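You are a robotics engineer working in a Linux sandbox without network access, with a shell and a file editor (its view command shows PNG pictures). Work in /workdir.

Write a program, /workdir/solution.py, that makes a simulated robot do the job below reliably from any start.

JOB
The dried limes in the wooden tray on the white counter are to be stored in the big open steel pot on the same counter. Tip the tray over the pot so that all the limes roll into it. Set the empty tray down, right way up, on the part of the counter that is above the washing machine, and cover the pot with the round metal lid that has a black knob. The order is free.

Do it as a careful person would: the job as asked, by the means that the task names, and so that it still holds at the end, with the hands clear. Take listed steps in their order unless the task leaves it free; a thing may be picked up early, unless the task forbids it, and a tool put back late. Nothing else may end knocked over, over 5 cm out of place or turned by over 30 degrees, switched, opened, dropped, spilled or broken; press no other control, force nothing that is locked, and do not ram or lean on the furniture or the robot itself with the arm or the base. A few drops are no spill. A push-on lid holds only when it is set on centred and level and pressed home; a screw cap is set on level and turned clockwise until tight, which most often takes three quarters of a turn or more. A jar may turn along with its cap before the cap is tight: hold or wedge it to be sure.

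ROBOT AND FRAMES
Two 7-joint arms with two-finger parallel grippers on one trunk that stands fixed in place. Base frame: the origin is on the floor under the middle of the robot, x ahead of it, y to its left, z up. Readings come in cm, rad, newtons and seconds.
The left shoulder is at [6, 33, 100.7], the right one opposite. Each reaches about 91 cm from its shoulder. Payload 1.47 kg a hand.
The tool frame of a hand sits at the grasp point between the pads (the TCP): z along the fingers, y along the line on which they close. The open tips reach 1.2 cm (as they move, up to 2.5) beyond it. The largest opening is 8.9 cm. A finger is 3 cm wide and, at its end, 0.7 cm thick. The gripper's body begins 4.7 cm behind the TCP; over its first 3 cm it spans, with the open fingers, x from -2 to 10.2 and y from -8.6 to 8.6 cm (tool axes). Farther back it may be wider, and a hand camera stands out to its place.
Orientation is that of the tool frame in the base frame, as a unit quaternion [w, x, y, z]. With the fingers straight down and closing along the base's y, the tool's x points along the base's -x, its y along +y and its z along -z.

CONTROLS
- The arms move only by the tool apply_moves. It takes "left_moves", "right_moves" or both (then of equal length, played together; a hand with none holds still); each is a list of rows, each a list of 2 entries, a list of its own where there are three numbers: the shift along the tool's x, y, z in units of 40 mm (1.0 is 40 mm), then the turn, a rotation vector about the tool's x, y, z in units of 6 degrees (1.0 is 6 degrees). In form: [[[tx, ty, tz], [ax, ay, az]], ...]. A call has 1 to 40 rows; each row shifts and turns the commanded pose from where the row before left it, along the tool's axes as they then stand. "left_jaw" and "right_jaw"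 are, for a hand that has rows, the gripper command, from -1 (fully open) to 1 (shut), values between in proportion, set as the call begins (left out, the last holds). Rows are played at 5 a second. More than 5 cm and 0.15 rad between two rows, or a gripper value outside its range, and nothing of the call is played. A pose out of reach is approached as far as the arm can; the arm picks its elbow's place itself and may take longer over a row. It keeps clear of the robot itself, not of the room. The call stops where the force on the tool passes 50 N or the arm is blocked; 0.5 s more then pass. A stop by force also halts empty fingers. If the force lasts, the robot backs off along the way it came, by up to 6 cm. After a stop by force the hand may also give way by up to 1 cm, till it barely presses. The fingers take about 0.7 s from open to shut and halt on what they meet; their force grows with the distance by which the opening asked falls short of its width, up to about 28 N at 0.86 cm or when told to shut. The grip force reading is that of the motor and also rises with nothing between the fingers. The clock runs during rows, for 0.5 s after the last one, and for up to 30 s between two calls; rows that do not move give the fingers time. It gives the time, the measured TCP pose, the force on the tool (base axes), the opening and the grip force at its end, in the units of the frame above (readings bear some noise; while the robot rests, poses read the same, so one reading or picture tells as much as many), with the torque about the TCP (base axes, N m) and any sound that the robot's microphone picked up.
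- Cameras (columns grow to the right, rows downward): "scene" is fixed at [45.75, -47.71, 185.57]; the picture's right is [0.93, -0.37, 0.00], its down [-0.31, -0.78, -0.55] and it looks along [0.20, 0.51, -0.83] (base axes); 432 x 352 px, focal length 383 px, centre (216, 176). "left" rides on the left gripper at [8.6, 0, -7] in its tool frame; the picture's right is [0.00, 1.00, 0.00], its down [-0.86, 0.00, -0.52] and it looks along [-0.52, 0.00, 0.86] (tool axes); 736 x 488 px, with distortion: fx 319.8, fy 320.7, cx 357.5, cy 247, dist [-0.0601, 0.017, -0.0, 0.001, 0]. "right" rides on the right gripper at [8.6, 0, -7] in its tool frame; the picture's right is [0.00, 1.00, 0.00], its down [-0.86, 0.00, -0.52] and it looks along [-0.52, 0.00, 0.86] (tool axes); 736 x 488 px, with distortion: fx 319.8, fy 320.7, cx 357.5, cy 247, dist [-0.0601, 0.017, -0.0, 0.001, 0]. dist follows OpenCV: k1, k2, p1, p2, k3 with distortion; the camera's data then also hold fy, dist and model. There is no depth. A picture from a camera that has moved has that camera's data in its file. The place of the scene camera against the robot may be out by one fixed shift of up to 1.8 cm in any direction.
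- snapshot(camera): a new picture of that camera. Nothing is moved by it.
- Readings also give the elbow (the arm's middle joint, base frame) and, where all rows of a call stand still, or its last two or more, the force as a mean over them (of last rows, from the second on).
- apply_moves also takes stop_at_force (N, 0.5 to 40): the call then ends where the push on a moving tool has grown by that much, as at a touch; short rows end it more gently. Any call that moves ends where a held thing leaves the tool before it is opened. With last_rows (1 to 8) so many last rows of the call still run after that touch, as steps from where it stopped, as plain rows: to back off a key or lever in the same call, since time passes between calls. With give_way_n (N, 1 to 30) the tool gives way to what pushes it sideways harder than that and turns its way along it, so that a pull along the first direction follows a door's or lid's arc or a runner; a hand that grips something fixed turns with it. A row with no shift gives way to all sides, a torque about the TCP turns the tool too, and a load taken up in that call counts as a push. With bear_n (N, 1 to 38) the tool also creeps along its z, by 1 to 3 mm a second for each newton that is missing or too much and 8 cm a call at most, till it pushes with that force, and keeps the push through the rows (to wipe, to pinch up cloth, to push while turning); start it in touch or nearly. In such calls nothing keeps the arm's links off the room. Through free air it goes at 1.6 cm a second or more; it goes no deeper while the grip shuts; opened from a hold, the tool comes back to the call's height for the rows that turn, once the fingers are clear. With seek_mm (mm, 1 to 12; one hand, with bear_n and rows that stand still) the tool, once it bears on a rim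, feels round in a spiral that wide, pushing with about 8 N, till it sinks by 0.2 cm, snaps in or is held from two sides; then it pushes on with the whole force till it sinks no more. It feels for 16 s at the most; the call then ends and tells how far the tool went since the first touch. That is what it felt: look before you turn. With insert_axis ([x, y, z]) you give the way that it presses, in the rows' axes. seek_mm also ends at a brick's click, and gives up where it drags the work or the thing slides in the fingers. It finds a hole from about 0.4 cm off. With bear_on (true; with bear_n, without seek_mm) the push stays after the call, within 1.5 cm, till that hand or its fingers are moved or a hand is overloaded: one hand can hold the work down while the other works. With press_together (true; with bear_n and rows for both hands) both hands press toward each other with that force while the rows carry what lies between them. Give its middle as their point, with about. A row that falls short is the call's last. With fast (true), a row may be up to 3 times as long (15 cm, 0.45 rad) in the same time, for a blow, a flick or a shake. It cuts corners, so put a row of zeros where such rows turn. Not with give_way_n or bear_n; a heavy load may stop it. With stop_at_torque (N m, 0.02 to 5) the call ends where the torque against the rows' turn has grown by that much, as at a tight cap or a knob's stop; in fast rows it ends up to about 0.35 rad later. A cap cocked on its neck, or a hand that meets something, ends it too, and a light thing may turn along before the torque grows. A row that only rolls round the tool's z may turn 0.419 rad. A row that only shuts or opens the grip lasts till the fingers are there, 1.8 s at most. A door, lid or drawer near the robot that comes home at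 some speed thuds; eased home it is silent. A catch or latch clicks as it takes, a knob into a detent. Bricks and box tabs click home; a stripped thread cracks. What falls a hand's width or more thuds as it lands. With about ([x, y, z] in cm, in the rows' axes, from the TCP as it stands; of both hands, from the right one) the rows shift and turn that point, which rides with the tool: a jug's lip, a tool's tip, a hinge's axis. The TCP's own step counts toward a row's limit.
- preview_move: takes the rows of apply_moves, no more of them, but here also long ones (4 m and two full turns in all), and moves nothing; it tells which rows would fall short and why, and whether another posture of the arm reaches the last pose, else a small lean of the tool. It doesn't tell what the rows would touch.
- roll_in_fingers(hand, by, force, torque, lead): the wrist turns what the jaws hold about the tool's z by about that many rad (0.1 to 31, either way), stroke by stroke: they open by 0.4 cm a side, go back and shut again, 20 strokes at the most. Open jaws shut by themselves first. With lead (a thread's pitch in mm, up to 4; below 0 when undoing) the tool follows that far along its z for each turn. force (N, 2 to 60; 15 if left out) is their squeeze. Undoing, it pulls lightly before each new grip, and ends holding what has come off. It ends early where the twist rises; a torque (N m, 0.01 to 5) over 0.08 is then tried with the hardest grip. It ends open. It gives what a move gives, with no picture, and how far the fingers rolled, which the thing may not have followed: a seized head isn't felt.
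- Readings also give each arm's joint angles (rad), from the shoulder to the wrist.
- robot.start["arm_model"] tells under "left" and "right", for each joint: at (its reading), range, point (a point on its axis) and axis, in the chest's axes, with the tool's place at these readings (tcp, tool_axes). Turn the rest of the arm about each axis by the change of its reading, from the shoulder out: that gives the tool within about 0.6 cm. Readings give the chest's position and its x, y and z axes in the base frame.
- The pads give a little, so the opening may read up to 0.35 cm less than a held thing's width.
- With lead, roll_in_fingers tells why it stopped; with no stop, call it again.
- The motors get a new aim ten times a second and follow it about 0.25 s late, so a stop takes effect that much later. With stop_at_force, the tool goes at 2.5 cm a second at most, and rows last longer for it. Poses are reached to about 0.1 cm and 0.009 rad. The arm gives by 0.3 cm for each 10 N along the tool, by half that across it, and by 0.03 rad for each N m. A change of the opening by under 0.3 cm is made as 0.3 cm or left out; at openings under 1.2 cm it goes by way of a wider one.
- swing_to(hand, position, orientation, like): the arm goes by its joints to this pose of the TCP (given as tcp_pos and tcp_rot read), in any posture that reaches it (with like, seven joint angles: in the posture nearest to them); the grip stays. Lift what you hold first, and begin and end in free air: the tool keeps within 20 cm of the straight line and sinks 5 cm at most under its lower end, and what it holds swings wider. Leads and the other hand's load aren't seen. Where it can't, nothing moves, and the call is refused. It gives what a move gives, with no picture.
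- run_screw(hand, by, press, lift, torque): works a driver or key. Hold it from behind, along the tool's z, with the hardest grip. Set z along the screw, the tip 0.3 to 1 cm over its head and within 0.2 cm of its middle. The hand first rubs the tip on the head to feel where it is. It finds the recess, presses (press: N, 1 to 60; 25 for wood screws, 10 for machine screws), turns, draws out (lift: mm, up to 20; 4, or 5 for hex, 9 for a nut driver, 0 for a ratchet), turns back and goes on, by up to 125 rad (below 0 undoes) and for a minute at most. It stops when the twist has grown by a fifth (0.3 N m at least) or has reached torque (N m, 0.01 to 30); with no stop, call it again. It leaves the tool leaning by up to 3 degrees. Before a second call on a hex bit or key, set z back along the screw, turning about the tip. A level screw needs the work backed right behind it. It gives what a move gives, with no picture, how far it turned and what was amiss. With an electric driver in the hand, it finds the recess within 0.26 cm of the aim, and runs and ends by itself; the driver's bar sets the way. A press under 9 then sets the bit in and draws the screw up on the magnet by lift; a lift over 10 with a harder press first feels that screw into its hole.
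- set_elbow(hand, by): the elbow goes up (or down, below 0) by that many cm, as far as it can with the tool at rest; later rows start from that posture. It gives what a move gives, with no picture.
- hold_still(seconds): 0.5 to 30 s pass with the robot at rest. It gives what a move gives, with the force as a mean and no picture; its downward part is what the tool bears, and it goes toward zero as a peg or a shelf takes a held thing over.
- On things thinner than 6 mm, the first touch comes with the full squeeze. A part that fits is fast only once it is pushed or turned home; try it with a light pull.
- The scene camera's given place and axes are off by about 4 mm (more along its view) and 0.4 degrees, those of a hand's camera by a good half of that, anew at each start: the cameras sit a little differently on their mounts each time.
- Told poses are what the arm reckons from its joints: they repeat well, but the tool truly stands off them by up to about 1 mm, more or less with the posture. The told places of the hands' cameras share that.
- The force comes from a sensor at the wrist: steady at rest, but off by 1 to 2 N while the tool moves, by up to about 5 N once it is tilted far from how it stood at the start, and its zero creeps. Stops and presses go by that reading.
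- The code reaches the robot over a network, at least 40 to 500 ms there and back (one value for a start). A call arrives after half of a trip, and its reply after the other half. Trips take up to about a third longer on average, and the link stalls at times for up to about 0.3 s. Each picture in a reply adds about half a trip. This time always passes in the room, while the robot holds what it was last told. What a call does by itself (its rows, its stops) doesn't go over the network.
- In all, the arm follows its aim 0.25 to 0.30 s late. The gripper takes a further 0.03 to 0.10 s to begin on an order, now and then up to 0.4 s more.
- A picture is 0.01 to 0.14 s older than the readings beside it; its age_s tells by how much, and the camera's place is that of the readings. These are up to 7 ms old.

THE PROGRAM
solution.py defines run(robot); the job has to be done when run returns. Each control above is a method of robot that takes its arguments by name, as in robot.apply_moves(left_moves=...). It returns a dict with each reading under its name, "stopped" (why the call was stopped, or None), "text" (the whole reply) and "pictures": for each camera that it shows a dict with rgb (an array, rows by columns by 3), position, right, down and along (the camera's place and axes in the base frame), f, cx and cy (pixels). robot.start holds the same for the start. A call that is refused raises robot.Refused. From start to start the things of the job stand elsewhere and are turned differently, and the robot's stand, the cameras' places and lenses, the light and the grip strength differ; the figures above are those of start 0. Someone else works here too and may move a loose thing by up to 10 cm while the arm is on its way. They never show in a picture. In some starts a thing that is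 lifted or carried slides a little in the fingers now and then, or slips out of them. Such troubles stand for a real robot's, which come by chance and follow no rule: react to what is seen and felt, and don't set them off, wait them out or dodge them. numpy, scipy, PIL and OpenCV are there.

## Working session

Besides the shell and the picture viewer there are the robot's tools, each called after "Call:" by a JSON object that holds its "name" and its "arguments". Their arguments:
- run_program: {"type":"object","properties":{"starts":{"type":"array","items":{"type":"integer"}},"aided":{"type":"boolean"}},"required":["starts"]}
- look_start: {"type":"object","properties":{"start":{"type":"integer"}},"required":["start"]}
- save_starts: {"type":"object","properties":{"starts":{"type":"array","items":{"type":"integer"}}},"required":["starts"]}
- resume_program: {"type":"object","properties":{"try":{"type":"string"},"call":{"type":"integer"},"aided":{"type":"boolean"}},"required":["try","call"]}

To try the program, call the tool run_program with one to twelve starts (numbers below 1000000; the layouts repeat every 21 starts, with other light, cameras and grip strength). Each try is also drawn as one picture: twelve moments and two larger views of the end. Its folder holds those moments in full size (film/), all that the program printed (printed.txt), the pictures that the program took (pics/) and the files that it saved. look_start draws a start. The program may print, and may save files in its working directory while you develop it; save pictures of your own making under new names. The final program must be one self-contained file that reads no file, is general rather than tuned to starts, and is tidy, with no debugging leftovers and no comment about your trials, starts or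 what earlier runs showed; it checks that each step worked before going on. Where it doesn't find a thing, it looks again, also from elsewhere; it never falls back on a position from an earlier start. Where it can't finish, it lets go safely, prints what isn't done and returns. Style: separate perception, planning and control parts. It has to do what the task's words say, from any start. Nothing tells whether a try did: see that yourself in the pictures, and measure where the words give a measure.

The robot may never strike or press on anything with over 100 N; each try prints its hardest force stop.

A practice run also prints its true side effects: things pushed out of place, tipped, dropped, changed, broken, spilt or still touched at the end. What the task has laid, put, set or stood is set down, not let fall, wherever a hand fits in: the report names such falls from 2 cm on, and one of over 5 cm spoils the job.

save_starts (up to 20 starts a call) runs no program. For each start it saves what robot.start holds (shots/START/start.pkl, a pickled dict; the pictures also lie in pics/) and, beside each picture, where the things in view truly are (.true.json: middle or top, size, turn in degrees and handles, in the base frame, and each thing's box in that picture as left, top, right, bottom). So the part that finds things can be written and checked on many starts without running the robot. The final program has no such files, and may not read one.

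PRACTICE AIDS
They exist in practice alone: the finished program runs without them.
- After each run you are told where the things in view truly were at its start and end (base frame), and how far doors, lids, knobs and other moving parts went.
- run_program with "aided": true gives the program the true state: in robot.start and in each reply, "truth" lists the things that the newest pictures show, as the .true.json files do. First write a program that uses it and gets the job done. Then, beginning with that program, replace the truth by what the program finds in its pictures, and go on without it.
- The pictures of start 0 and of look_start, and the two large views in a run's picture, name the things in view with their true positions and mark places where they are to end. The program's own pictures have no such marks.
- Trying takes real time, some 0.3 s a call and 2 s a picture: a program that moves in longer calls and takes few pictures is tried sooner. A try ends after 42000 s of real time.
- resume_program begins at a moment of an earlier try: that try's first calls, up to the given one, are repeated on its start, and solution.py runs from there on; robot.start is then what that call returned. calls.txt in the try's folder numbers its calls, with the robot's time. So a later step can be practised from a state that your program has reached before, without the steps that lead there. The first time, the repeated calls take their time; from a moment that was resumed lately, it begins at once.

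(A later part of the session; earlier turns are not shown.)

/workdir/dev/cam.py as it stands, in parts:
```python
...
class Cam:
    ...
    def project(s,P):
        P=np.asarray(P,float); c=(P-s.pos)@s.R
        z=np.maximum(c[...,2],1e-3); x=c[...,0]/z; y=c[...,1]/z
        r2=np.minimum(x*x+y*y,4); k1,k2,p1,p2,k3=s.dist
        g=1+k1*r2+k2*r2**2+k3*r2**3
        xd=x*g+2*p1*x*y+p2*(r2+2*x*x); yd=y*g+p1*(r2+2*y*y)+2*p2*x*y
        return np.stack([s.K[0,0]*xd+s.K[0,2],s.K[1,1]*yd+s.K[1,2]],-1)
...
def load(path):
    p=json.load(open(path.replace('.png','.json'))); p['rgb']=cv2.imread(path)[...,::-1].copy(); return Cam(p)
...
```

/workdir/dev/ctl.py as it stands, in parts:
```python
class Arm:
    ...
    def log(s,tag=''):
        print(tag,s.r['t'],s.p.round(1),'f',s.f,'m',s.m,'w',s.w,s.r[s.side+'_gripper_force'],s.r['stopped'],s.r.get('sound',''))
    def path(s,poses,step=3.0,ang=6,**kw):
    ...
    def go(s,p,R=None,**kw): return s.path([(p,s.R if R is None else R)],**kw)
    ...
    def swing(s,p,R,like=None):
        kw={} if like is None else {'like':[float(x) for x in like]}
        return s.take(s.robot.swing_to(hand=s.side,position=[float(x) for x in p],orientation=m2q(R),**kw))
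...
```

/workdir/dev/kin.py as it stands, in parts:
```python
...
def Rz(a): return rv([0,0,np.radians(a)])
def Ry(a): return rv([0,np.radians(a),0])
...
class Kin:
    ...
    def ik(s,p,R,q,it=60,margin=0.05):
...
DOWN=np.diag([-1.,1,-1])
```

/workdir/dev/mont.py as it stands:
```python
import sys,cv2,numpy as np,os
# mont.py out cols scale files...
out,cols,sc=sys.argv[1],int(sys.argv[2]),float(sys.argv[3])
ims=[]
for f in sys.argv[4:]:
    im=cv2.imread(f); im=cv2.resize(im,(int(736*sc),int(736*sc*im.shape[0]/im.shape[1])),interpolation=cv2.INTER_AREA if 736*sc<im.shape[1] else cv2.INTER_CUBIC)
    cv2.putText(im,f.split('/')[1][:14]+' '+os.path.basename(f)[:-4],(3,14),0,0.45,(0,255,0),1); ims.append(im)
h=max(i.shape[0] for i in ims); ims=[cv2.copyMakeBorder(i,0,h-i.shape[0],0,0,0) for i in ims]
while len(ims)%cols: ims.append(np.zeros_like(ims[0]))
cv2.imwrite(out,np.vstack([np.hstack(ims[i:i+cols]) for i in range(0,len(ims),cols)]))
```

Call:
{"name": "run_program", "arguments": {"starts": [1,2,3], "aided": true}}

```text
start 1: the program ran to its end; ended at 60 s after 41 calls; force stops 0; side effects: dried lime tray tipped; dried lime tray is still touched; picture: runs/011_start1/film.png
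truly, at the start (base frame, cm): dried lime tray middle [71.0, 33.0, 89.5], turned 0.0 degrees; festive pot middle [77.0, 5.0, 94.0], turned 0.0 degrees; dried lime middle [78.0, 41.8, 89.0], turned 179.0 degrees; dried lime middle [69.0, 41.3, 88.8], turned 74.0 degrees; dried lime middle [63.6, 43.0, 89.1], turned -167.0 degrees; dried lime middle [73.8, 36.8, 89.1], turned 144.0 degrees; dried lime middle [69.6, 36.4, 88.8], turned -17.0 degrees; dried lime middle [64.3, 38.9, 88.8], turned 133.0 degrees; dried lime middle [78.0, 32.5, 89.3], turned 171.0 degrees; dried lime middle [73.8, 33.3, 89.1], turned -108.0 degrees; dried lime middle [69.0, 33.1, 89.3], turned -174.0 degrees; dried lime middle [63.7, 32.1, 88.9], turned 157.0 degrees; dried lime middle [77.7, 28.2, 89.3], turned -6.0 degrees; dried lime middle [72.1, 28.4, 88.9], turned -91.0 degrees; dried lime middle [69.6, 28.4, 88.8], turned -140.0 degrees; dried lime middle [64.2, 29.2, 88.9], turned -179.0 degrees
truly, at the end (base frame, cm): dried lime tray middle [70.5, 4.5, 113.7], turned -89.0 degrees; festive pot middle [77.0, 5.0, 94.0], turned 0.0 degrees; dried lime middle [75.8, 7.6, 89.0], turned 144.0 degrees; dried lime middle [71.0, 10.9, 88.8], turned -92.0 degrees; dried lime middle [74.6, 13.0, 89.0], turned -106.0 degrees; dried lime middle [72.8, -2.9, 89.0], turned 144.0 degrees; dried lime middle [71.5, 7.9, 89.3], turned -113.0 degrees; dried lime middle [76.4, -4.0, 89.2], turned -161.0 degrees; dried lime middle [70.1, -0.2, 88.9], turned 58.0 degrees; dried lime middle [84.4, 4.7, 89.2], turned 46.0 degrees; dried lime middle [74.7, -0.8, 88.9], turned -136.0 degrees; dried lime middle [77.1, -0.8, 89.1], turned 130.0 degrees; dried lime middle [79.4, 5.5, 89.2], turned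 -136.0 degrees; dried lime middle [75.3, 1.7, 89.3], turned 159.0 degrees; counter above the washer top [79.0, 13.0, 87.5], turned 0.0 degrees; festive pot lid middle [66.5, -15.7, 89.9], turned -7.0 degrees
 0.0 None 
shut 20.4 [70.5 46.3 90.8] f [-0.26  0.65 -0.09] m [ 0.   -0.04 -0.07] w 0.29 25.2 None 
lift 23.9 [70.5 46.3 93.8] f [-0.28  0.22 -3.95] m [ 0.49 -0.01 -0.03] w 0.31 25.3 None 
[{'name': 'dried lime tray', 'centre': [71.1, 33.0, 92.3], 'size': [22.0, 27.0, 4.0], 'yaw': 0.0, 'tilt': 1, 'foot_top_z': [90.0, 94.5]}]
lift 28.7 [ 70.5  46.3 105.8] f [-0.22  0.32 -3.99] m [ 0.48 -0.01 -0.02] w 0.31 25.4 None 
[{'name': 'dried lime tray', 'centre': [71.1, 33.0, 104.3], 'size': [22.0, 27.0, 4.0], 'yaw': 0.0, 'tilt': 1, 'foot_top_z': [102.0, 106.5]}]
over 33.0 [ 63.3  34.3 105.9] f [ 0.   0.3 -4.1] m [ 0.31  0.38 -0.04] w 0.31 25.0 None 
th15 35.8 [ 64.6  34.1 111.6] f [-0.3  0.3 -4.1] m [ 0.32  0.36 -0.07] w 0.31 25.4 None 
   [([74.9, 26.4, 107.9], 16)] [104, 104, 105, 105, 105, 106, 106, 106, 108, 108, 108, 108, 108, 110]
th30 38.9 [ 65.6  32.4 117. ] f [-0.3  0.1 -4.2] m [ 0.37  0.35 -0.08] w 0.31 25.7 None 
   [([75.6, 25.3, 111.6], 30)] [105, 105, 106, 106, 107, 107, 107, 108, 108, 108, 108, 109, 109, 110]
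th45 41.9 [ 70.6  30.2 120.7] f [ 0.2  0.1 -3.9] m [ 0.34  0.34 -0.06] w 0.31 25.4 None 
   [([79.2, 22.6, 113.8], 45)] [105, 105, 105, 107, 107, 107, 108, 109, 109, 109, 109, 110, 111, 111]
th60 44.9 [ 73.6  26.3 123.1] f [-0.3  0.1 -4. ] m [ 0.33  0.29 -0.1 ] w 0.31 25.2 None 
   [([81.3, 18.8, 115.2], 60)] [104, 105, 105, 107, 107, 107, 108, 109, 109, 109, 110, 111, 111, 112]
th75 48.0 [ 72.3  21.2 123.3] f [ 0.  -0.2 -3.7] m [ 0.26  0.32 -0.03] w 0.31 25.4 None 
   [([80.2, 14.3, 115.1], 75)] [89, 89, 89, 89, 102, 104, 104, 106, 106, 106, 108, 108, 109, 111]
th85 50.2 [ 70.3  18.  122.4] f [-0.2  0.1 -4. ] m [ 0.26  0.29 -0.07] w 0.31 25.6 None 
   [([78.4, 11.5, 114.1], 84)] [89, 89, 89, 89, 89, 89, 101, 102, 103, 104, 104, 104, 106, 107]
th95 52.6 [ 68.2  15.4 121.5] f [ 0.  -0.3 -3.7] m [ 0.18  0.3  -0.01] w 0.31 25.4 None 
   [([76.8, 9.2, 113.5], 95)] [89, 89, 89, 89, 89, 89, 89, 89, 89, 100, 102, 102, 104, 105]
th105 55.0 [ 65.4  13.1 120.6] f [ 0.   0.  -3.3] m [ 0.16  0.28 -0.04] w 0.31 24.9 None 
   [([74.7, 7.3, 113.1], 105)] [89, 89, 89, 89, 89, 89, 89, 89, 89, 89, 89, 89, 89, 90]
th115 57.3 [ 62.8  11.5 120.3] f [-0.2 -0.2 -3.1] m [ 0.13  0.35 -0.02] w 0.31 25.5 None 
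   [([72.7, 5.9, 113.5], 115)] [89, 89, 89, 89, 89, 89, 89, 89, 89, 89, 89, 89, 89, 89]
th125 59.5 [ 59.8   9.7 119.7] f [ 0.1 -0.2 -3.3] m [ 0.1   0.31 -0.01] w 0.31 25.5 None 
   [([70.5, 4.5, 113.7], 125)] [89, 89, 89, 89, 89, 89, 89, 89, 89, 89, 89, 89, 89, 89]

start 2: the program ran to its end; ended at 31 s after 19 calls; force stops 0; side effects: dried lime tray was dropped, not set down; picture: runs/011_start2/film.png
truly, at the start (base frame, cm): dried lime tray middle [76.0, 33.0, 89.5], turned 0.0 degrees; festive pot middle [82.0, 5.0, 94.0], turned 0.0 degrees; dried lime middle [83.0, 41.8, 89.0], turned 179.0 degrees; dried lime middle [74.0, 41.3, 88.8], turned 74.0 degrees; dried lime middle [68.6, 43.0, 89.1], turned -167.0 degrees; dried lime middle [78.8, 36.8, 89.1], turned 144.0 degrees; dried lime middle [74.6, 36.4, 88.8], turned -17.0 degrees; dried lime middle [69.3, 38.9, 88.8], turned 133.0 degrees; dried lime middle [83.0, 32.5, 89.3], turned 171.0 degrees; dried lime middle [78.8, 33.3, 89.1], turned -108.0 degrees; dried lime middle [74.0, 33.1, 89.3], turned -174.0 degrees; dried lime middle [68.7, 32.1, 88.9], turned 157.0 degrees; dried lime middle [82.7, 28.2, 89.3], turned -6.0 degrees; dried lime middle [77.1, 28.4, 88.9], turned -91.0 degrees; dried lime middle [74.6, 28.4, 88.8], turned -140.0 degrees; dried lime middle [69.2, 29.2, 88.9], turned -179.0 degrees
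truly, at the end (base frame, cm): dried lime tray middle [76.1, 34.0, 89.5], turned 0.0 degrees; festive pot middle [82.0, 5.0, 94.0], turned 0.0 degrees; dried lime middle [80.7, 45.1, 88.9], turned -109.0 degrees; dried lime middle [72.1, 45.1, 89.1], turned 2.0 degrees; dried lime middle [69.0, 46.0, 89.2], turned 165.0 degrees; dried lime middle [77.7, 40.4, 89.0], turned -139.0 degrees; dried lime middle [74.8, 36.6, 88.8], turned -5.0 degrees; dried lime middle [69.6, 40.1, 88.8], turned 146.0 degrees; dried lime middle [83.0, 33.4, 89.3], turned 167.0 degrees; dried lime middle [78.8, 34.2, 89.1], turned -107.0 degrees; dried lime middle [74.0, 30.6, 89.3], turned 179.0 degrees; dried lime middle [69.3, 32.5, 88.9], turned 145.0 degrees; dried lime middle [77.4, 28.2, 88.9], turned -88.0 degrees; dried lime middle [74.9, 28.4, 88.8], turned -156.0 degrees; dried lime middle [69.3, 28.9, 88.9], turned -174.0 degrees; dried lime middle [74.6, 23.3, 88.8], turned -87.0 degrees
[ 0.27174906  0.11492183 -0.67544036  1.80689317  1.65405305  1.56808187
 -1.8959335 ] 0.01116122270694922
 5.4 [ 62.9 -28.6 123.4] f [-2.  -0.7 -1.3] m [ 0.18 -0.11 -0.22] w 8.88 0.0 None 
[-0.12720563  0.49541482 -0.1207357   1.27036009  0.18381683  0.95773716
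 -0.29509814] 0.025851589005633325
[76.  33.  87.5]
down 18.6 [75.5 46.3 90.8] f [ 0.2 -0.1  0.3] m [ 0.02 -0.01  0.02] w 2.67 0.0 None 
shut 21.4 [75.5 46.3 90.8] f [ 0.07 -0.02  0.42] m [-0.04  0.34  0.09] w 0.27 25.2 None 
lift 25.4 [75.5 46.3 93.7] f [ 0.07 -0.2  -3.97] m [0.56 0.01 0.03] w 0.33 25.4 None 
[{'name': 'dried lime tray', 'centre': [76.0, 32.8, 92.1], 'size': [22.0, 27.0, 4.0], 'yaw': 0.0, 'tilt': 1, 'foot_top_z': [89.9, 94.4]}]
lift 30.0 [ 75.5  46.2 101.6] f [-0.01 -0.16 -0.27] m [ 0.02 -0.01  0.02] w 0.0 22.5 None 
[{'name': 'dried lime tray', 'centre': [76.1, 34.0, 89.5], 'size': [22.0, 27.0, 4.0], 'yaw': 0.0, 'tilt': 0, 'foot_top_z': [87.5, 91.5]}]

start 3: the program ran to its end; ended at 64 s after 41 calls; force stops 0; side effects: dried lime tray tipped; dried lime tray is still touched; picture: runs/011_start3/film.png
truly, at the start (base frame, cm): dried lime tray middle [71.0, 28.0, 89.5], turned 0.0 degrees; festive pot middle [77.0, 0.0, 94.0], turned 0.0 degrees; dried lime middle [78.0, 36.8, 89.0], turned 179.0 degrees; dried lime middle [69.0, 36.3, 88.8], turned 74.0 degrees; dried lime middle [63.6, 38.0, 89.1], turned -167.0 degrees; dried lime middle [73.8, 31.8, 89.1], turned 144.0 degrees; dried lime middle [69.6, 31.4, 88.8], turned -17.0 degrees; dried lime middle [64.3, 33.9, 88.8], turned 133.0 degrees; dried lime middle [78.0, 27.5, 89.3], turned 171.0 degrees; dried lime middle [73.8, 28.3, 89.1], turned -108.0 degrees; dried lime middle [69.0, 28.1, 89.3], turned -174.0 degrees; dried lime middle [63.7, 27.1, 88.9], turned 157.0 degrees; dried lime middle [77.7, 23.2, 89.3], turned -6.0 degrees; dried lime middle [72.1, 23.4, 88.9], turned -91.0 degrees; dried lime middle [69.6, 23.4, 88.8], turned -140.0 degrees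; dried lime middle [64.2, 24.2, 88.9], turned -179.0 degrees
truly, at the end (base frame, cm): dried lime tray middle [70.6, -0.8, 113.6], turned -89.0 degrees; festive pot middle [77.0, 0.0, 94.0], turned 0.0 degrees; dried lime middle [76.2, 0.8, 89.0], turned 4.0 degrees; dried lime middle [69.6, 5.0, 89.2], turned -87.0 degrees; dried lime middle [71.8, 2.8, 89.4], turned -8.0 degrees; dried lime middle [84.5, 1.6, 88.9], turned 157.0 degrees; dried lime middle [76.9, -2.9, 89.3], turned -142.0 degrees; dried lime middle [73.8, 1.3, 89.5], turned -129.0 degrees; dried lime middle [75.7, 6.9, 88.9], turned -138.0 degrees; dried lime middle [81.4, 1.5, 89.4], turned -39.0 degrees; counter above the washer top [79.0, 8.0, 87.5], turned 0.0 degrees; festive pot lid middle [65.6, -22.3, 89.9], turned -179.0 degrees; boiler radiator heat knob middle [80.2, -11.1, 150.6], turned to 90.0 degrees (shut 0.0, open 180.0); boiler season knob middle [80.2, -1.9, 150.6], turned to 60.0 degrees (shut 0.0, open 120.0); boiler tap heat knob middle [80.2, -6.5, 150.6], turned to 90.0 degrees (shut 0.0, open 180.0)
truly, parts that move: boiler radiator heat knob turns from 0 (shut) to 180 (open) degrees: 90 at the start, 90 to 90 on the way, 90 at the end; boiler season knob turns from 0 (shut) to 120 (open) degrees: 60 at the start, 60 to 60 on the way, 60 at the end; boiler tap heat knob turns from 0 (shut) to 180 (open) degrees: 90 at the start, 90 to 90 on the way, 90 at the end
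2] m [ 0.03 -0.01  0.04] w 2.69 0.3 None 
shut 20.6 [70.5 41.3 90.8] f [-0.47  0.01  2.29] m [ 0.01 -0.03  0.02] w 0.27 25.8 None 
lift 24.6 [70.5 41.2 93.7] f [-0.38 -0.24 -3.82] m [0.58 0.   0.03] w 0.32 25.1 None 
[{'name': 'dried lime tray', 'centre': [71.1, 27.9, 92.0], 'size': [22.0, 27.0, 4.0], 'yaw': 0.0, 'tilt': 1, 'foot_top_z': [89.7, 94.4]}]
lift 29.9 [ 70.5  41.3 105.7] f [-0.11 -0.25 -4.01] m [ 0.55 -0.01  0.02] w 0.32 25.7 None 
[{'name': 'dried lime tray', 'centre': [71.1, 27.9, 104.2], 'size': [22.0, 27.0, 4.0], 'yaw': 0.0, 'tilt': 1, 'foot_top_z': [101.9, 106.4]}]
over 34.5 [ 63.4  29.2 105.8] f [ 0.1  0.1 -3.6] m [0.32 0.43 0.02] w 0.32 25.7 None 
th15 37.5 [ 64.6  29.2 111.6] f [ 0.4  0.2 -4.1] m [0.35 0.42 0.05] w 0.32 25.6 None 
   [([74.9, 21.2, 108.1], 16)] [104, 105, 105, 105, 105, 105, 106, 106, 107, 107, 108, 108, 109, 110]
th30 41.0 [ 65.7  27.4 117.1] f [ 0.5  0.3 -3.8] m [0.29 0.42 0.03] w 0.32 25.3 None 
   [([75.7, 20.2, 111.6], 31)] [104, 105, 106, 106, 106, 107, 107, 108, 108, 108, 109, 109, 109, 110]
th45 44.4 [ 70.6  25.2 120.6] f [ 0.8 -0.1 -4.1] m [0.37 0.38 0.1 ] w 0.32 25.1 None 
   [([79.2, 17.5, 113.7], 45)] [104, 105, 106, 106, 106, 107, 107, 109, 109, 109, 109, 110, 110, 110]
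th60 47.7 [ 73.5  21.3 123.1] f [ 0.7  0.2 -4.2] m [0.34 0.3  0.07] w 0.32 25.4 None 
   [([81.2, 13.5, 115.2], 61)] [104, 104, 105, 106, 107, 107, 108, 109, 109, 110, 110, 110, 111, 111]
th75 51.0 [ 72.3  16.2 123.2] f [ 0.9  0.  -3.9] m [0.29 0.34 0.11] w 0.32 25.1 None 
   [([80.1, 9.0, 114.9], 75)] [102, 103, 104, 105, 105, 106, 106, 108, 108, 108, 108, 109, 110, 110]
th85 53.5 [ 70.4  13.  122.5] f [ 0.6 -0.6 -3.5] m [0.21 0.28 0.14] w 0.32 25.1 None 
   [([78.4, 6.2, 114.0], 84)] [89, 89, 89, 89, 89, 101, 102, 103, 104, 104, 105, 106, 107, 108]
th95 56.0 [ 68.1  10.3 121.5] f [ 0.9 -0.5 -3.5] m [0.17 0.25 0.12] w 0.32 25.5 None 
   [([76.6, 3.9, 113.2], 95)] [89, 89, 89, 89, 89, 89, 89, 90, 100, 101, 102, 104, 104, 106]
th105 58.5 [ 65.5   8.1 120.6] f [ 1.1 -0.5 -3. ] m [0.12 0.22 0.13] w 0.32 25.0 None 
   [([74.7, 2.1, 112.9], 105)] [89, 89, 89, 89, 89, 89, 89, 89, 89, 89, 89, 90, 90, 91]
th115 61.1 [ 62.7   6.4 120.2] f [ 0.6 -0.7 -3.3] m [0.1  0.24 0.11] w 0.32 25.8 None 
   [([72.6, 0.6, 113.1], 115)] [89, 89, 89, 89, 89, 89, 89, 89, 89, 89, 89, 90, 90, 91]
th125 63.6 [ 59.9   4.7 119.8] f [ 0.3 -1.  -3.7] m [0.04 0.27 0.11] w 0.32 25.1 None 
   [([70.6, -0.8, 113.6], 124)] [89, 89, 89, 89, 89, 89, 89, 89, 89, 89, 89, 90, 90, 91]
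```

```bash
cd /workdir; ls runs/011_start1/pics/*right.png | wc -l; python3 dev/mont.py v/a.png 3 0.7 $(ls runs/011_start1/pics/*right.png | grep -v 000_ | sed -n '2p;4p;6p;8p;10p') $(ls runs/011_start1/pics/*left.png | tail -1)
```

```text
12
```

View /workdir/v/a.png

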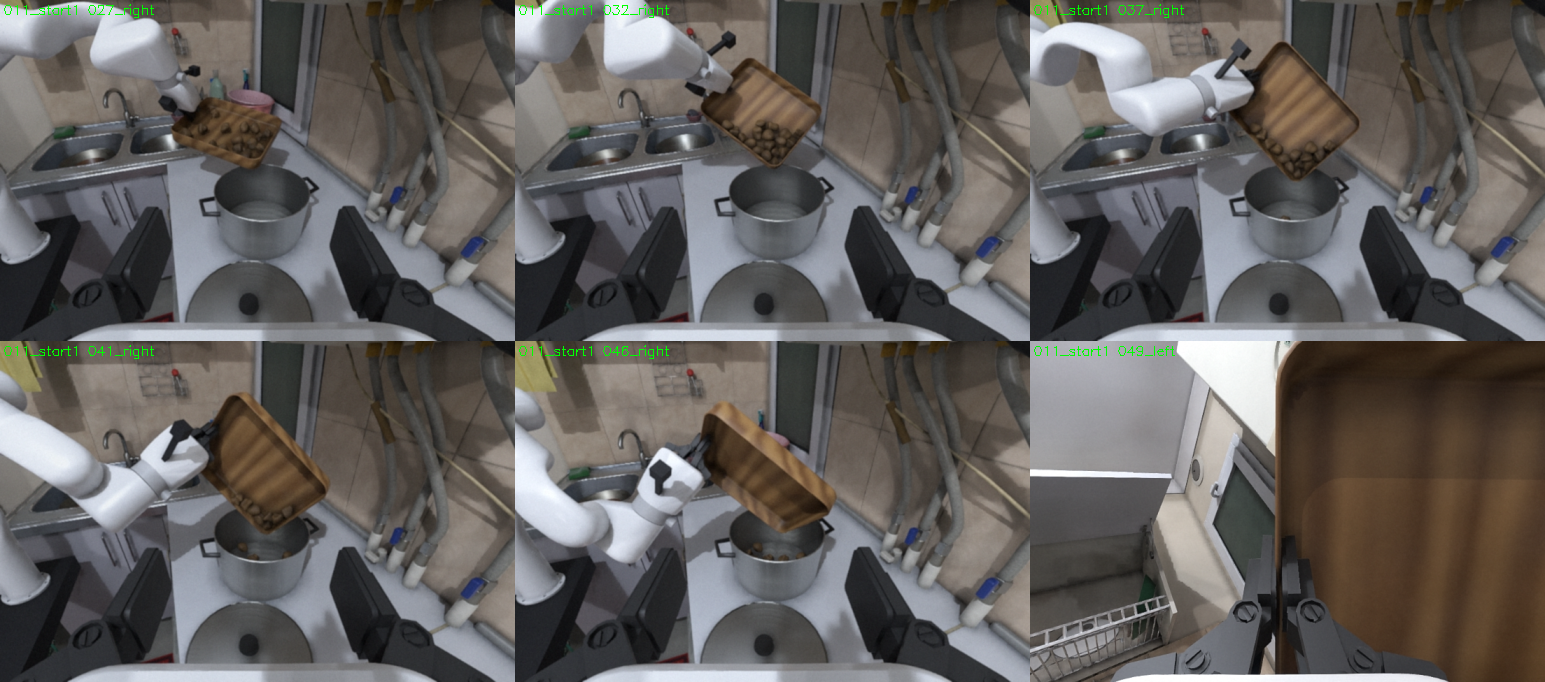

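```bash
cd /workdir
cat > dev/e6.py <<'E'
import json
def tr(r,name): return [t for t in r['truth'] if t['name']==name]
def hand(az,tilt): return Rz(az)@Ry(-tilt)@Rz(180)@DOWN
def run(robot):
    L=Arm(robot,'left');R=Arm(robot,'right')
    tray=np.array(tr(robot.start,'dried lime tray')[0]['centre'])-[0,0,2]; pot=np.array(tr(robot.start,'festive pot')[0]['centre'])+[0,0,6.5]
    for A,eye in ((R,[48,-14,132]),(L,[48,26,132])):
        Rt=hand(0,55);p=np.array(eye)-Rt@[8.6,0,-7]
        q,e=A.kin.ik(p,Rt,[0,-.5,0,2.,0,.6,0]);A.swing(p,Rt,q);A.log()
    T=[]
    def snap(A): r=robot.snapshot(camera=A.side);T.append(r['truth'])
    snap(L);snap(R)
    L.go(tray+[-3,4,24],hand(0,40));snap(L);L.go(tray+[-.5,13.25,12],hand(0,28),left_jaw=.5);snap(L)
    L.go([45,35,122],hand(0,55))
    R.go(pot+[-12,-6,16],hand(25,58));snap(R)
    R.go(pot+[-14,-23,2],hand(10,58));snap(R)
    json.dump(T,open('truth.json','w'))
    print([ (t['name'],t['centre']) for t in T[-1] if t['name']!='dried lime'])
E
cat dev/kin.py dev/ctl.py dev/e6.py > solution.py
```

```text
(no output)
```

Call:
{"name": "run_program", "arguments": {"starts": [1,4,5,7,14,16], "aided": true}}

```text
start 1: the program ran to its end; ended at 22 s after 13 calls; force stops 0; side effects: none; picture: runs/012_start1/film.png
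truly, at the start (base frame, cm): dried lime tray middle [71.0, 33.0, 89.5], turned 0.0 degrees; festive pot middle [77.0, 5.0, 94.0], turned 0.0 degrees; dried lime middle [78.0, 41.8, 89.0], turned 179.0 degrees; dried lime middle [69.0, 41.3, 88.8], turned 74.0 degrees; dried lime middle [63.6, 43.0, 89.1], turned -167.0 degrees; dried lime middle [73.8, 36.8, 89.1], turned 144.0 degrees; dried lime middle [69.6, 36.4, 88.8], turned -17.0 degrees; dried lime middle [64.3, 38.9, 88.8], turned 133.0 degrees; dried lime middle [78.0, 32.5, 89.3], turned 171.0 degrees; dried lime middle [73.8, 33.3, 89.1], turned -108.0 degrees; dried lime middle [69.0, 33.1, 89.3], turned -174.0 degrees; dried lime middle [63.7, 32.1, 88.9], turned 157.0 degrees; dried lime middle [77.7, 28.2, 89.3], turned -6.0 degrees; dried lime middle [72.1, 28.4, 88.9], turned -91.0 degrees; dried lime middle [69.6, 28.4, 88.8], turned -140.0 degrees; dried lime middle [64.2, 29.2, 88.9], turned -179.0 degrees
truly, at the end (base frame, cm): dried lime tray middle [71.0, 33.0, 89.5], turned 0.0 degrees; festive pot middle [77.0, 5.0, 94.0], turned 0.0 degrees; dried lime middle [78.0, 41.8, 89.0], turned 179.0 degrees; dried lime middle [69.0, 41.3, 88.8], turned 74.0 degrees; dried lime middle [63.6, 43.0, 89.1], turned -167.0 degrees; dried lime middle [73.8, 36.8, 89.1], turned 144.0 degrees; dried lime middle [69.6, 36.4, 88.8], turned -17.0 degrees; dried lime middle [64.3, 38.9, 88.8], turned 133.0 degrees; dried lime middle [78.0, 32.5, 89.3], turned 171.0 degrees; dried lime middle [73.8, 33.3, 89.1], turned -108.0 degrees; dried lime middle [69.0, 33.1, 89.3], turned -174.0 degrees; dried lime middle [63.7, 32.1, 88.9], turned 157.0 degrees; dried lime middle [77.7, 28.2, 89.3], turned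 -6.0 degrees; dried lime middle [72.1, 28.4, 88.9], turned -91.0 degrees; dried lime middle [69.6, 28.4, 88.8], turned -140.0 degrees; dried lime middle [64.2, 29.2, 88.9], turned -179.0 degrees
 4.1 [ 48.8 -14.  121. ] f [-0.9 -0.1  0.5] m [0.   0.03 0.01] w 8.88 0.2 None 
 7.2 [ 48.8  26.  121. ] f [-0.1  0.  -0.2] m [-0.02 -0.01 -0.03] w 8.88 0.0 None 
[('dried lime tray', [71.0, 33.0, 89.5]), ('festive pot', [77.0, 5.0, 94.0])]

start 4: the program ran to its end; ended at 20 s after 13 calls; force stops 0; side effects: none; picture: runs/012_start4/film.png
truly, at the start (base frame, cm): dried lime tray middle [71.0, 28.0, 89.5], turned 0.0 degrees; festive pot middle [77.0, 0.0, 94.0], turned 0.0 degrees; dried lime middle [78.0, 36.8, 89.0], turned 179.0 degrees; dried lime middle [69.0, 36.3, 88.8], turned 74.0 degrees; dried lime middle [63.6, 38.0, 89.1], turned -167.0 degrees; dried lime middle [73.8, 31.8, 89.1], turned 144.0 degrees; dried lime middle [69.6, 31.4, 88.8], turned -17.0 degrees; dried lime middle [64.3, 33.9, 88.8], turned 133.0 degrees; dried lime middle [78.0, 27.5, 89.3], turned 171.0 degrees; dried lime middle [73.8, 28.3, 89.1], turned -108.0 degrees; dried lime middle [69.0, 28.1, 89.3], turned -174.0 degrees; dried lime middle [63.7, 27.1, 88.9], turned 157.0 degrees; dried lime middle [77.7, 23.2, 89.3], turned -6.0 degrees; dried lime middle [72.1, 23.4, 88.9], turned -91.0 degrees; dried lime middle [69.6, 23.4, 88.8], turned -140.0 degrees; dried lime middle [64.2, 24.2, 88.9], turned -179.0 degrees
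truly, at the end (base frame, cm): dried lime tray middle [71.0, 28.0, 89.5], turned 0.0 degrees; festive pot middle [77.0, 0.0, 94.0], turned 0.0 degrees; dried lime middle [78.0, 36.8, 89.0], turned 179.0 degrees; dried lime middle [69.0, 36.3, 88.8], turned 74.0 degrees; dried lime middle [63.6, 38.0, 89.1], turned -167.0 degrees; dried lime middle [73.8, 31.8, 89.1], turned 144.0 degrees; dried lime middle [69.6, 31.4, 88.8], turned -17.0 degrees; dried lime middle [64.3, 33.9, 88.8], turned 133.0 degrees; dried lime middle [78.0, 27.5, 89.3], turned 171.0 degrees; dried lime middle [73.8, 28.3, 89.1], turned -108.0 degrees; dried lime middle [69.0, 28.1, 89.3], turned -174.0 degrees; dried lime middle [63.7, 27.1, 88.9], turned 157.0 degrees; dried lime middle [77.7, 23.2, 89.3], turned -6.0 degrees; dried lime middle [72.1, 23.4, 88.9], turned -91.0 degrees; dried lime middle [69.6, 23.4, 88.8], turned -140.0 degrees; dried lime middle [64.2, 24.2, 88.9], turned -179.0 degrees
 4.0 [ 48.8 -14.  120.9] f [-0.2 -2.   0.3] m [0.16 0.02 0.25] w 8.89 0.1 None 
 7.8 [ 48.8  26.  120.9] f [-0.2 -0.1 -0.1] m [ 0.02 -0.03  0.01] w 8.89 0.3 None 
[('dried lime tray', [71.0, 28.0, 89.5]), ('festive pot', [77.0, 0.0, 94.0])]

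start 5: the program ran to its end; ended at 25 s after 13 calls; force stops 0; side effects: none; picture: runs/012_start5/film.png
truly, at the start (base frame, cm): dried lime tray middle [71.0, 33.0, 89.5], turned 0.0 degrees; festive pot middle [77.0, 5.0, 94.0], turned 0.0 degrees; dried lime middle [78.0, 41.8, 89.0], turned 179.0 degrees; dried lime middle [69.0, 41.3, 88.8], turned 74.0 degrees; dried lime middle [63.6, 43.0, 89.1], turned -167.0 degrees; dried lime middle [73.8, 36.8, 89.1], turned 144.0 degrees; dried lime middle [69.6, 36.4, 88.8], turned -17.0 degrees; dried lime middle [64.3, 38.9, 88.8], turned 133.0 degrees; dried lime middle [78.0, 32.5, 89.3], turned 171.0 degrees; dried lime middle [73.8, 33.3, 89.1], turned -108.0 degrees; dried lime middle [69.0, 33.1, 89.3], turned -174.0 degrees; dried lime middle [63.7, 32.1, 88.9], turned 157.0 degrees; dried lime middle [77.7, 28.2, 89.3], turned -6.0 degrees; dried lime middle [72.1, 28.4, 88.9], turned -91.0 degrees; dried lime middle [69.6, 28.4, 88.8], turned -140.0 degrees; dried lime middle [64.2, 29.2, 88.9], turned -179.0 degrees
truly, at the end (base frame, cm): dried lime tray middle [71.0, 33.0, 89.5], turned 0.0 degrees; festive pot middle [77.0, 5.0, 94.0], turned 0.0 degrees; dried lime middle [78.0, 41.8, 89.0], turned 179.0 degrees; dried lime middle [69.0, 41.3, 88.8], turned 74.0 degrees; dried lime middle [63.6, 43.0, 89.1], turned -167.0 degrees; dried lime middle [73.8, 36.8, 89.1], turned 144.0 degrees; dried lime middle [69.6, 36.4, 88.8], turned -17.0 degrees; dried lime middle [64.3, 38.9, 88.8], turned 133.0 degrees; dried lime middle [78.0, 32.5, 89.3], turned 171.0 degrees; dried lime middle [73.8, 33.3, 89.1], turned -108.0 degrees; dried lime middle [69.0, 33.1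, 89.3], turned -174.0 degrees; dried lime middle [63.7, 32.1, 88.9], turned 157.0 degrees; dried lime middle [77.7, 28.2, 89.3], turned -6.0 degrees; dried lime middle [72.1, 28.4, 88.9], turned -91.0 degrees; dried lime middle [69.6, 28.4, 88.8], turned -140.0 degrees; dried lime middle [64.2, 29.2, 88.9], turned -179.0 degrees
 4.2 [ 48.8 -14.  120.8] f [ 0.3  0.2 -0.2] m [-0.04  0.01 -0.05] w 8.88 0.1 None 
 8.1 [ 48.8  26.1 120.9] f [-0.1  0.  -0.3] m [ 0.02 -0.01  0.02] w 8.88 0.1 None 
[('dried lime tray', [71.0, 33.0, 89.5]), ('festive pot', [77.0, 5.0, 94.0])]

start 7: the program ran to its end; ended at 23 s after 13 calls; force stops 0; side effects: none; picture: runs/012_start7/film.png
truly, at the start (base frame, cm): dried lime tray middle [76.0, 33.0, 89.5], turned 0.0 degrees; festive pot middle [82.0, 5.0, 94.0], turned 0.0 degrees; dried lime middle [83.0, 41.8, 89.0], turned 179.0 degrees; dried lime middle [74.0, 41.3, 88.8], turned 74.0 degrees; dried lime middle [68.6, 43.0, 89.1], turned -167.0 degrees; dried lime middle [78.8, 36.8, 89.1], turned 144.0 degrees; dried lime middle [74.6, 36.4, 88.8], turned -17.0 degrees; dried lime middle [69.3, 38.9, 88.8], turned 133.0 degrees; dried lime middle [83.0, 32.5, 89.3], turned 171.0 degrees; dried lime middle [78.8, 33.3, 89.1], turned -108.0 degrees; dried lime middle [74.0, 33.1, 89.3], turned -174.0 degrees; dried lime middle [68.7, 32.1, 88.9], turned 157.0 degrees; dried lime middle [82.7, 28.2, 89.3], turned -6.0 degrees; dried lime middle [77.1, 28.4, 88.9], turned -91.0 degrees; dried lime middle [74.6, 28.4, 88.8], turned -140.0 degrees; dried lime middle [69.2, 29.2, 88.9], turned -179.0 degrees
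truly, at the end (base frame, cm): dried lime tray middle [76.0, 33.0, 89.5], turned 0.0 degrees; festive pot middle [82.0, 5.0, 94.0], turned 0.0 degrees; dried lime middle [83.0, 41.8, 89.0], turned 179.0 degrees; dried lime middle [74.0, 41.3, 88.8], turned 74.0 degrees; dried lime middle [68.6, 43.0, 89.1], turned -167.0 degrees; dried lime middle [78.8, 36.8, 89.1], turned 144.0 degrees; dried lime middle [74.6, 36.4, 88.8], turned -17.0 degrees; dried lime middle [69.3, 38.9, 88.8], turned 133.0 degrees; dried lime middle [83.0, 32.5, 89.3], turned 171.0 degrees; dried lime middle [78.8, 33.3, 89.1], turned -108.0 degrees; dried lime middle [74.0, 33.1, 89.3], turned -174.0 degrees; dried lime middle [68.7, 32.1, 88.9], turned 157.0 degrees; dried lime middle [82.7, 28.2, 89.3], turned -6.0 degrees; dried lime middle [77.1, 28.4, 88.9], turned -91.0 degrees; dried lime middle [74.6, 28.4, 88.8], turned -140.0 degrees; dried lime middle [69.2, 29.2, 88.9], turned -179.0 degrees
 4.1 [ 48.8 -14.  121. ] f [ 0.2  0.4 -0.2] m [-0.08 -0.02 -0.04] w 8.89 0.1 None 
 8.0 [ 48.8  26.  120.9] f [-1.5  1.4  1. ] m [-0.12  0.03 -0.12] w 8.89 0.0 None 
[('dried lime tray', [76.0, 33.0, 89.5]), ('festive pot', [82.0, 5.0, 94.0])]

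start 14: the program ran to its end; ended at 27 s after 13 calls; force stops 0; side effects: none; picture: runs/012_start14/film.png
truly, at the start (base frame, cm): dried lime tray middle [71.0, 28.0, 89.5], turned 0.0 degrees; festive pot middle [77.0, 0.0, 94.0], turned 0.0 degrees; dried lime middle [78.0, 36.8, 89.0], turned 179.0 degrees; dried lime middle [69.0, 36.3, 88.8], turned 74.0 degrees; dried lime middle [63.6, 38.0, 89.1], turned -167.0 degrees; dried lime middle [73.8, 31.8, 89.1], turned 144.0 degrees; dried lime middle [69.6, 31.4, 88.8], turned -17.0 degrees; dried lime middle [64.3, 33.9, 88.8], turned 133.0 degrees; dried lime middle [78.0, 27.5, 89.3], turned 171.0 degrees; dried lime middle [73.8, 28.3, 89.1], turned -108.0 degrees; dried lime middle [69.0, 28.1, 89.3], turned -174.0 degrees; dried lime middle [63.7, 27.1, 88.9], turned 157.0 degrees; dried lime middle [77.7, 23.2, 89.3], turned -6.0 degrees; dried lime middle [72.1, 23.4, 88.9], turned -91.0 degrees; dried lime middle [69.6, 23.4, 88.8], turned -140.0 degrees; dried lime middle [64.2, 24.2, 88.9], turned -179.0 degrees
truly, at the end (base frame, cm): dried lime tray middle [71.0, 28.0, 89.5], turned 0.0 degrees; festive pot middle [77.0, 0.0, 94.0], turned 0.0 degrees; dried lime middle [78.0, 36.8, 89.0], turned 179.0 degrees; dried lime middle [69.0, 36.3, 88.8], turned 74.0 degrees; dried lime middle [63.6, 38.0, 89.1], turned -167.0 degrees; dried lime middle [73.8, 31.8, 89.1], turned 144.0 degrees; dried lime middle [69.6, 31.4, 88.8], turned -17.0 degrees; dried lime middle [64.3, 33.9, 88.8], turned 133.0 degrees; dried lime middle [78.0, 27.5, 89.3], turned 171.0 degrees; dried lime middle [73.8, 28.3, 89.1], turned -108.0 degrees; dried lime middle [69.0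, 28.1, 89.3], turned -174.0 degrees; dried lime middle [63.7, 27.1, 88.9], turned 157.0 degrees; dried lime middle [77.7, 23.2, 89.3], turned -6.0 degrees; dried lime middle [72.1, 23.4, 88.9], turned -91.0 degrees; dried lime middle [69.6, 23.4, 88.8], turned -140.0 degrees; dried lime middle [64.2, 24.2, 88.9], turned -179.0 degrees
 4.3 [ 48.8 -14.  120.9] f [ 0.4  0.  -0.2] m [-0.01  0.   -0.02] w 8.87 0.1 None 
 8.3 [ 48.8  26.  121. ] f [ 0.   0.1 -0.1] m [ 0.02  0.   -0.02] w 8.87 0.1 None 
[('dried lime tray', [71.0, 28.0, 89.5]), ('festive pot', [77.0, 0.0, 94.0])]

start 16: the program ran to its end; ended at 25 s after 13 calls; force stops 0; side effects: none; picture: runs/012_start16/film.png
truly, at the start (base frame, cm): dried lime tray middle [71.0, 38.0, 89.5], turned 0.0 degrees; festive pot middle [77.0, 10.0, 94.0], turned 0.0 degrees; dried lime middle [78.0, 46.8, 89.0], turned 179.0 degrees; dried lime middle [69.0, 46.3, 88.8], turned 74.0 degrees; dried lime middle [63.6, 48.0, 89.1], turned -167.0 degrees; dried lime middle [73.8, 41.8, 89.1], turned 144.0 degrees; dried lime middle [69.6, 41.4, 88.8], turned -17.0 degrees; dried lime middle [64.3, 43.9, 88.8], turned 133.0 degrees; dried lime middle [78.0, 37.5, 89.3], turned 171.0 degrees; dried lime middle [73.8, 38.3, 89.1], turned -108.0 degrees; dried lime middle [69.0, 38.1, 89.3], turned -174.0 degrees; dried lime middle [63.7, 37.1, 88.9], turned 157.0 degrees; dried lime middle [77.7, 33.2, 89.3], turned -6.0 degrees; dried lime middle [72.1, 33.4, 88.9], turned -91.0 degrees; dried lime middle [69.6, 33.4, 88.8], turned -140.0 degrees; dried lime middle [64.2, 34.2, 88.9], turned -179.0 degrees
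truly, at the end (base frame, cm): dried lime tray middle [71.0, 38.0, 89.5], turned 0.0 degrees; festive pot middle [77.0, 10.0, 94.0], turned 0.0 degrees; dried lime middle [78.0, 46.8, 89.0], turned 179.0 degrees; dried lime middle [69.0, 46.3, 88.8], turned 74.0 degrees; dried lime middle [63.6, 48.0, 89.1], turned -167.0 degrees; dried lime middle [73.8, 41.8, 89.1], turned 144.0 degrees; dried lime middle [69.6, 41.4, 88.8], turned -17.0 degrees; dried lime middle [64.3, 43.9, 88.8], turned 133.0 degrees; dried lime middle [78.0, 37.5, 89.3], turned 171.0 degrees; dried lime middle [73.8, 38.3, 89.1], turned -108.0 degrees; dried lime middle [69.0, 38.1, 89.3], turned -174.0 degrees; dried lime middle [63.7, 37.1, 88.9], turned 157.0 degrees; dried lime middle [77.7, 33.2, 89.3], turned -6.0 degrees; dried lime middle [72.1, 33.4, 88.9], turned -91.0 degrees; dried lime middle [69.6, 33.4, 88.8], turned -140.0 degrees; dried lime middle [64.2, 34.2, 88.9], turned -179.0 degrees
 4.1 [ 48.8 -14.  120.9] f [0.2 0.4 0.5] m [-0.04  0.1  -0.05] w 8.89 0.0 None 
 8.2 [ 48.8  26.  121. ] f [0.1 1.5 0.2] m [-0.13  0.02 -0.18] w 8.89 0.0 None 
[('dried lime tray', [71.0, 38.0, 89.5]), ('festive pot', [77.0, 10.0, 94.0])]
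```

```bash
cd /workdir; python3 dev/mont.py v/a.png 3 0.62 $(ls runs/012_start16/pics/*.png | grep -v 000_) $(ls runs/012_start4/pics/*.png | grep -v 000_| sed -n '1p;2p;5p')
cat > dev/t6.py <<'E'
import sys; sys.path.insert(0,'dev')
from cam import *
ims=[]
for i in (0,1,4,6,14,18):
  for cam in ('right',):
    c=load(f'shots/{i}/pics/000_{cam}.png')
    t=[x for x in json.load(open(f'shots/{i}/pics/000_scene.true.json'))['things'] if x['name']=='festive pot'][0]['centre']
    Z,Y=np.meshgrid(np.arange(90,0,-.4),np.arange(t[1]+50,t[1]-50,-.4),indexing='ij')
    uv=c.project(np.stack([Z*0+t[0]-24.5,Y,Z],-1)).astype(np.float32)
    ims.append(cv2.remap(c.rgb,uv[...,0],uv[...,1],cv2.INTER_LINEAR)[...,::-1])
a=cv2.imread('v/a.png');b=np.hstack(ims);b=cv2.resize(b,(a.shape[1],b.shape[0]*a.shape[1]//b.shape[1]))
cv2.imwrite('v/a.png',np.vstack([a,b]))
E
python3 dev/t6.py
```

```text
(no output)
```

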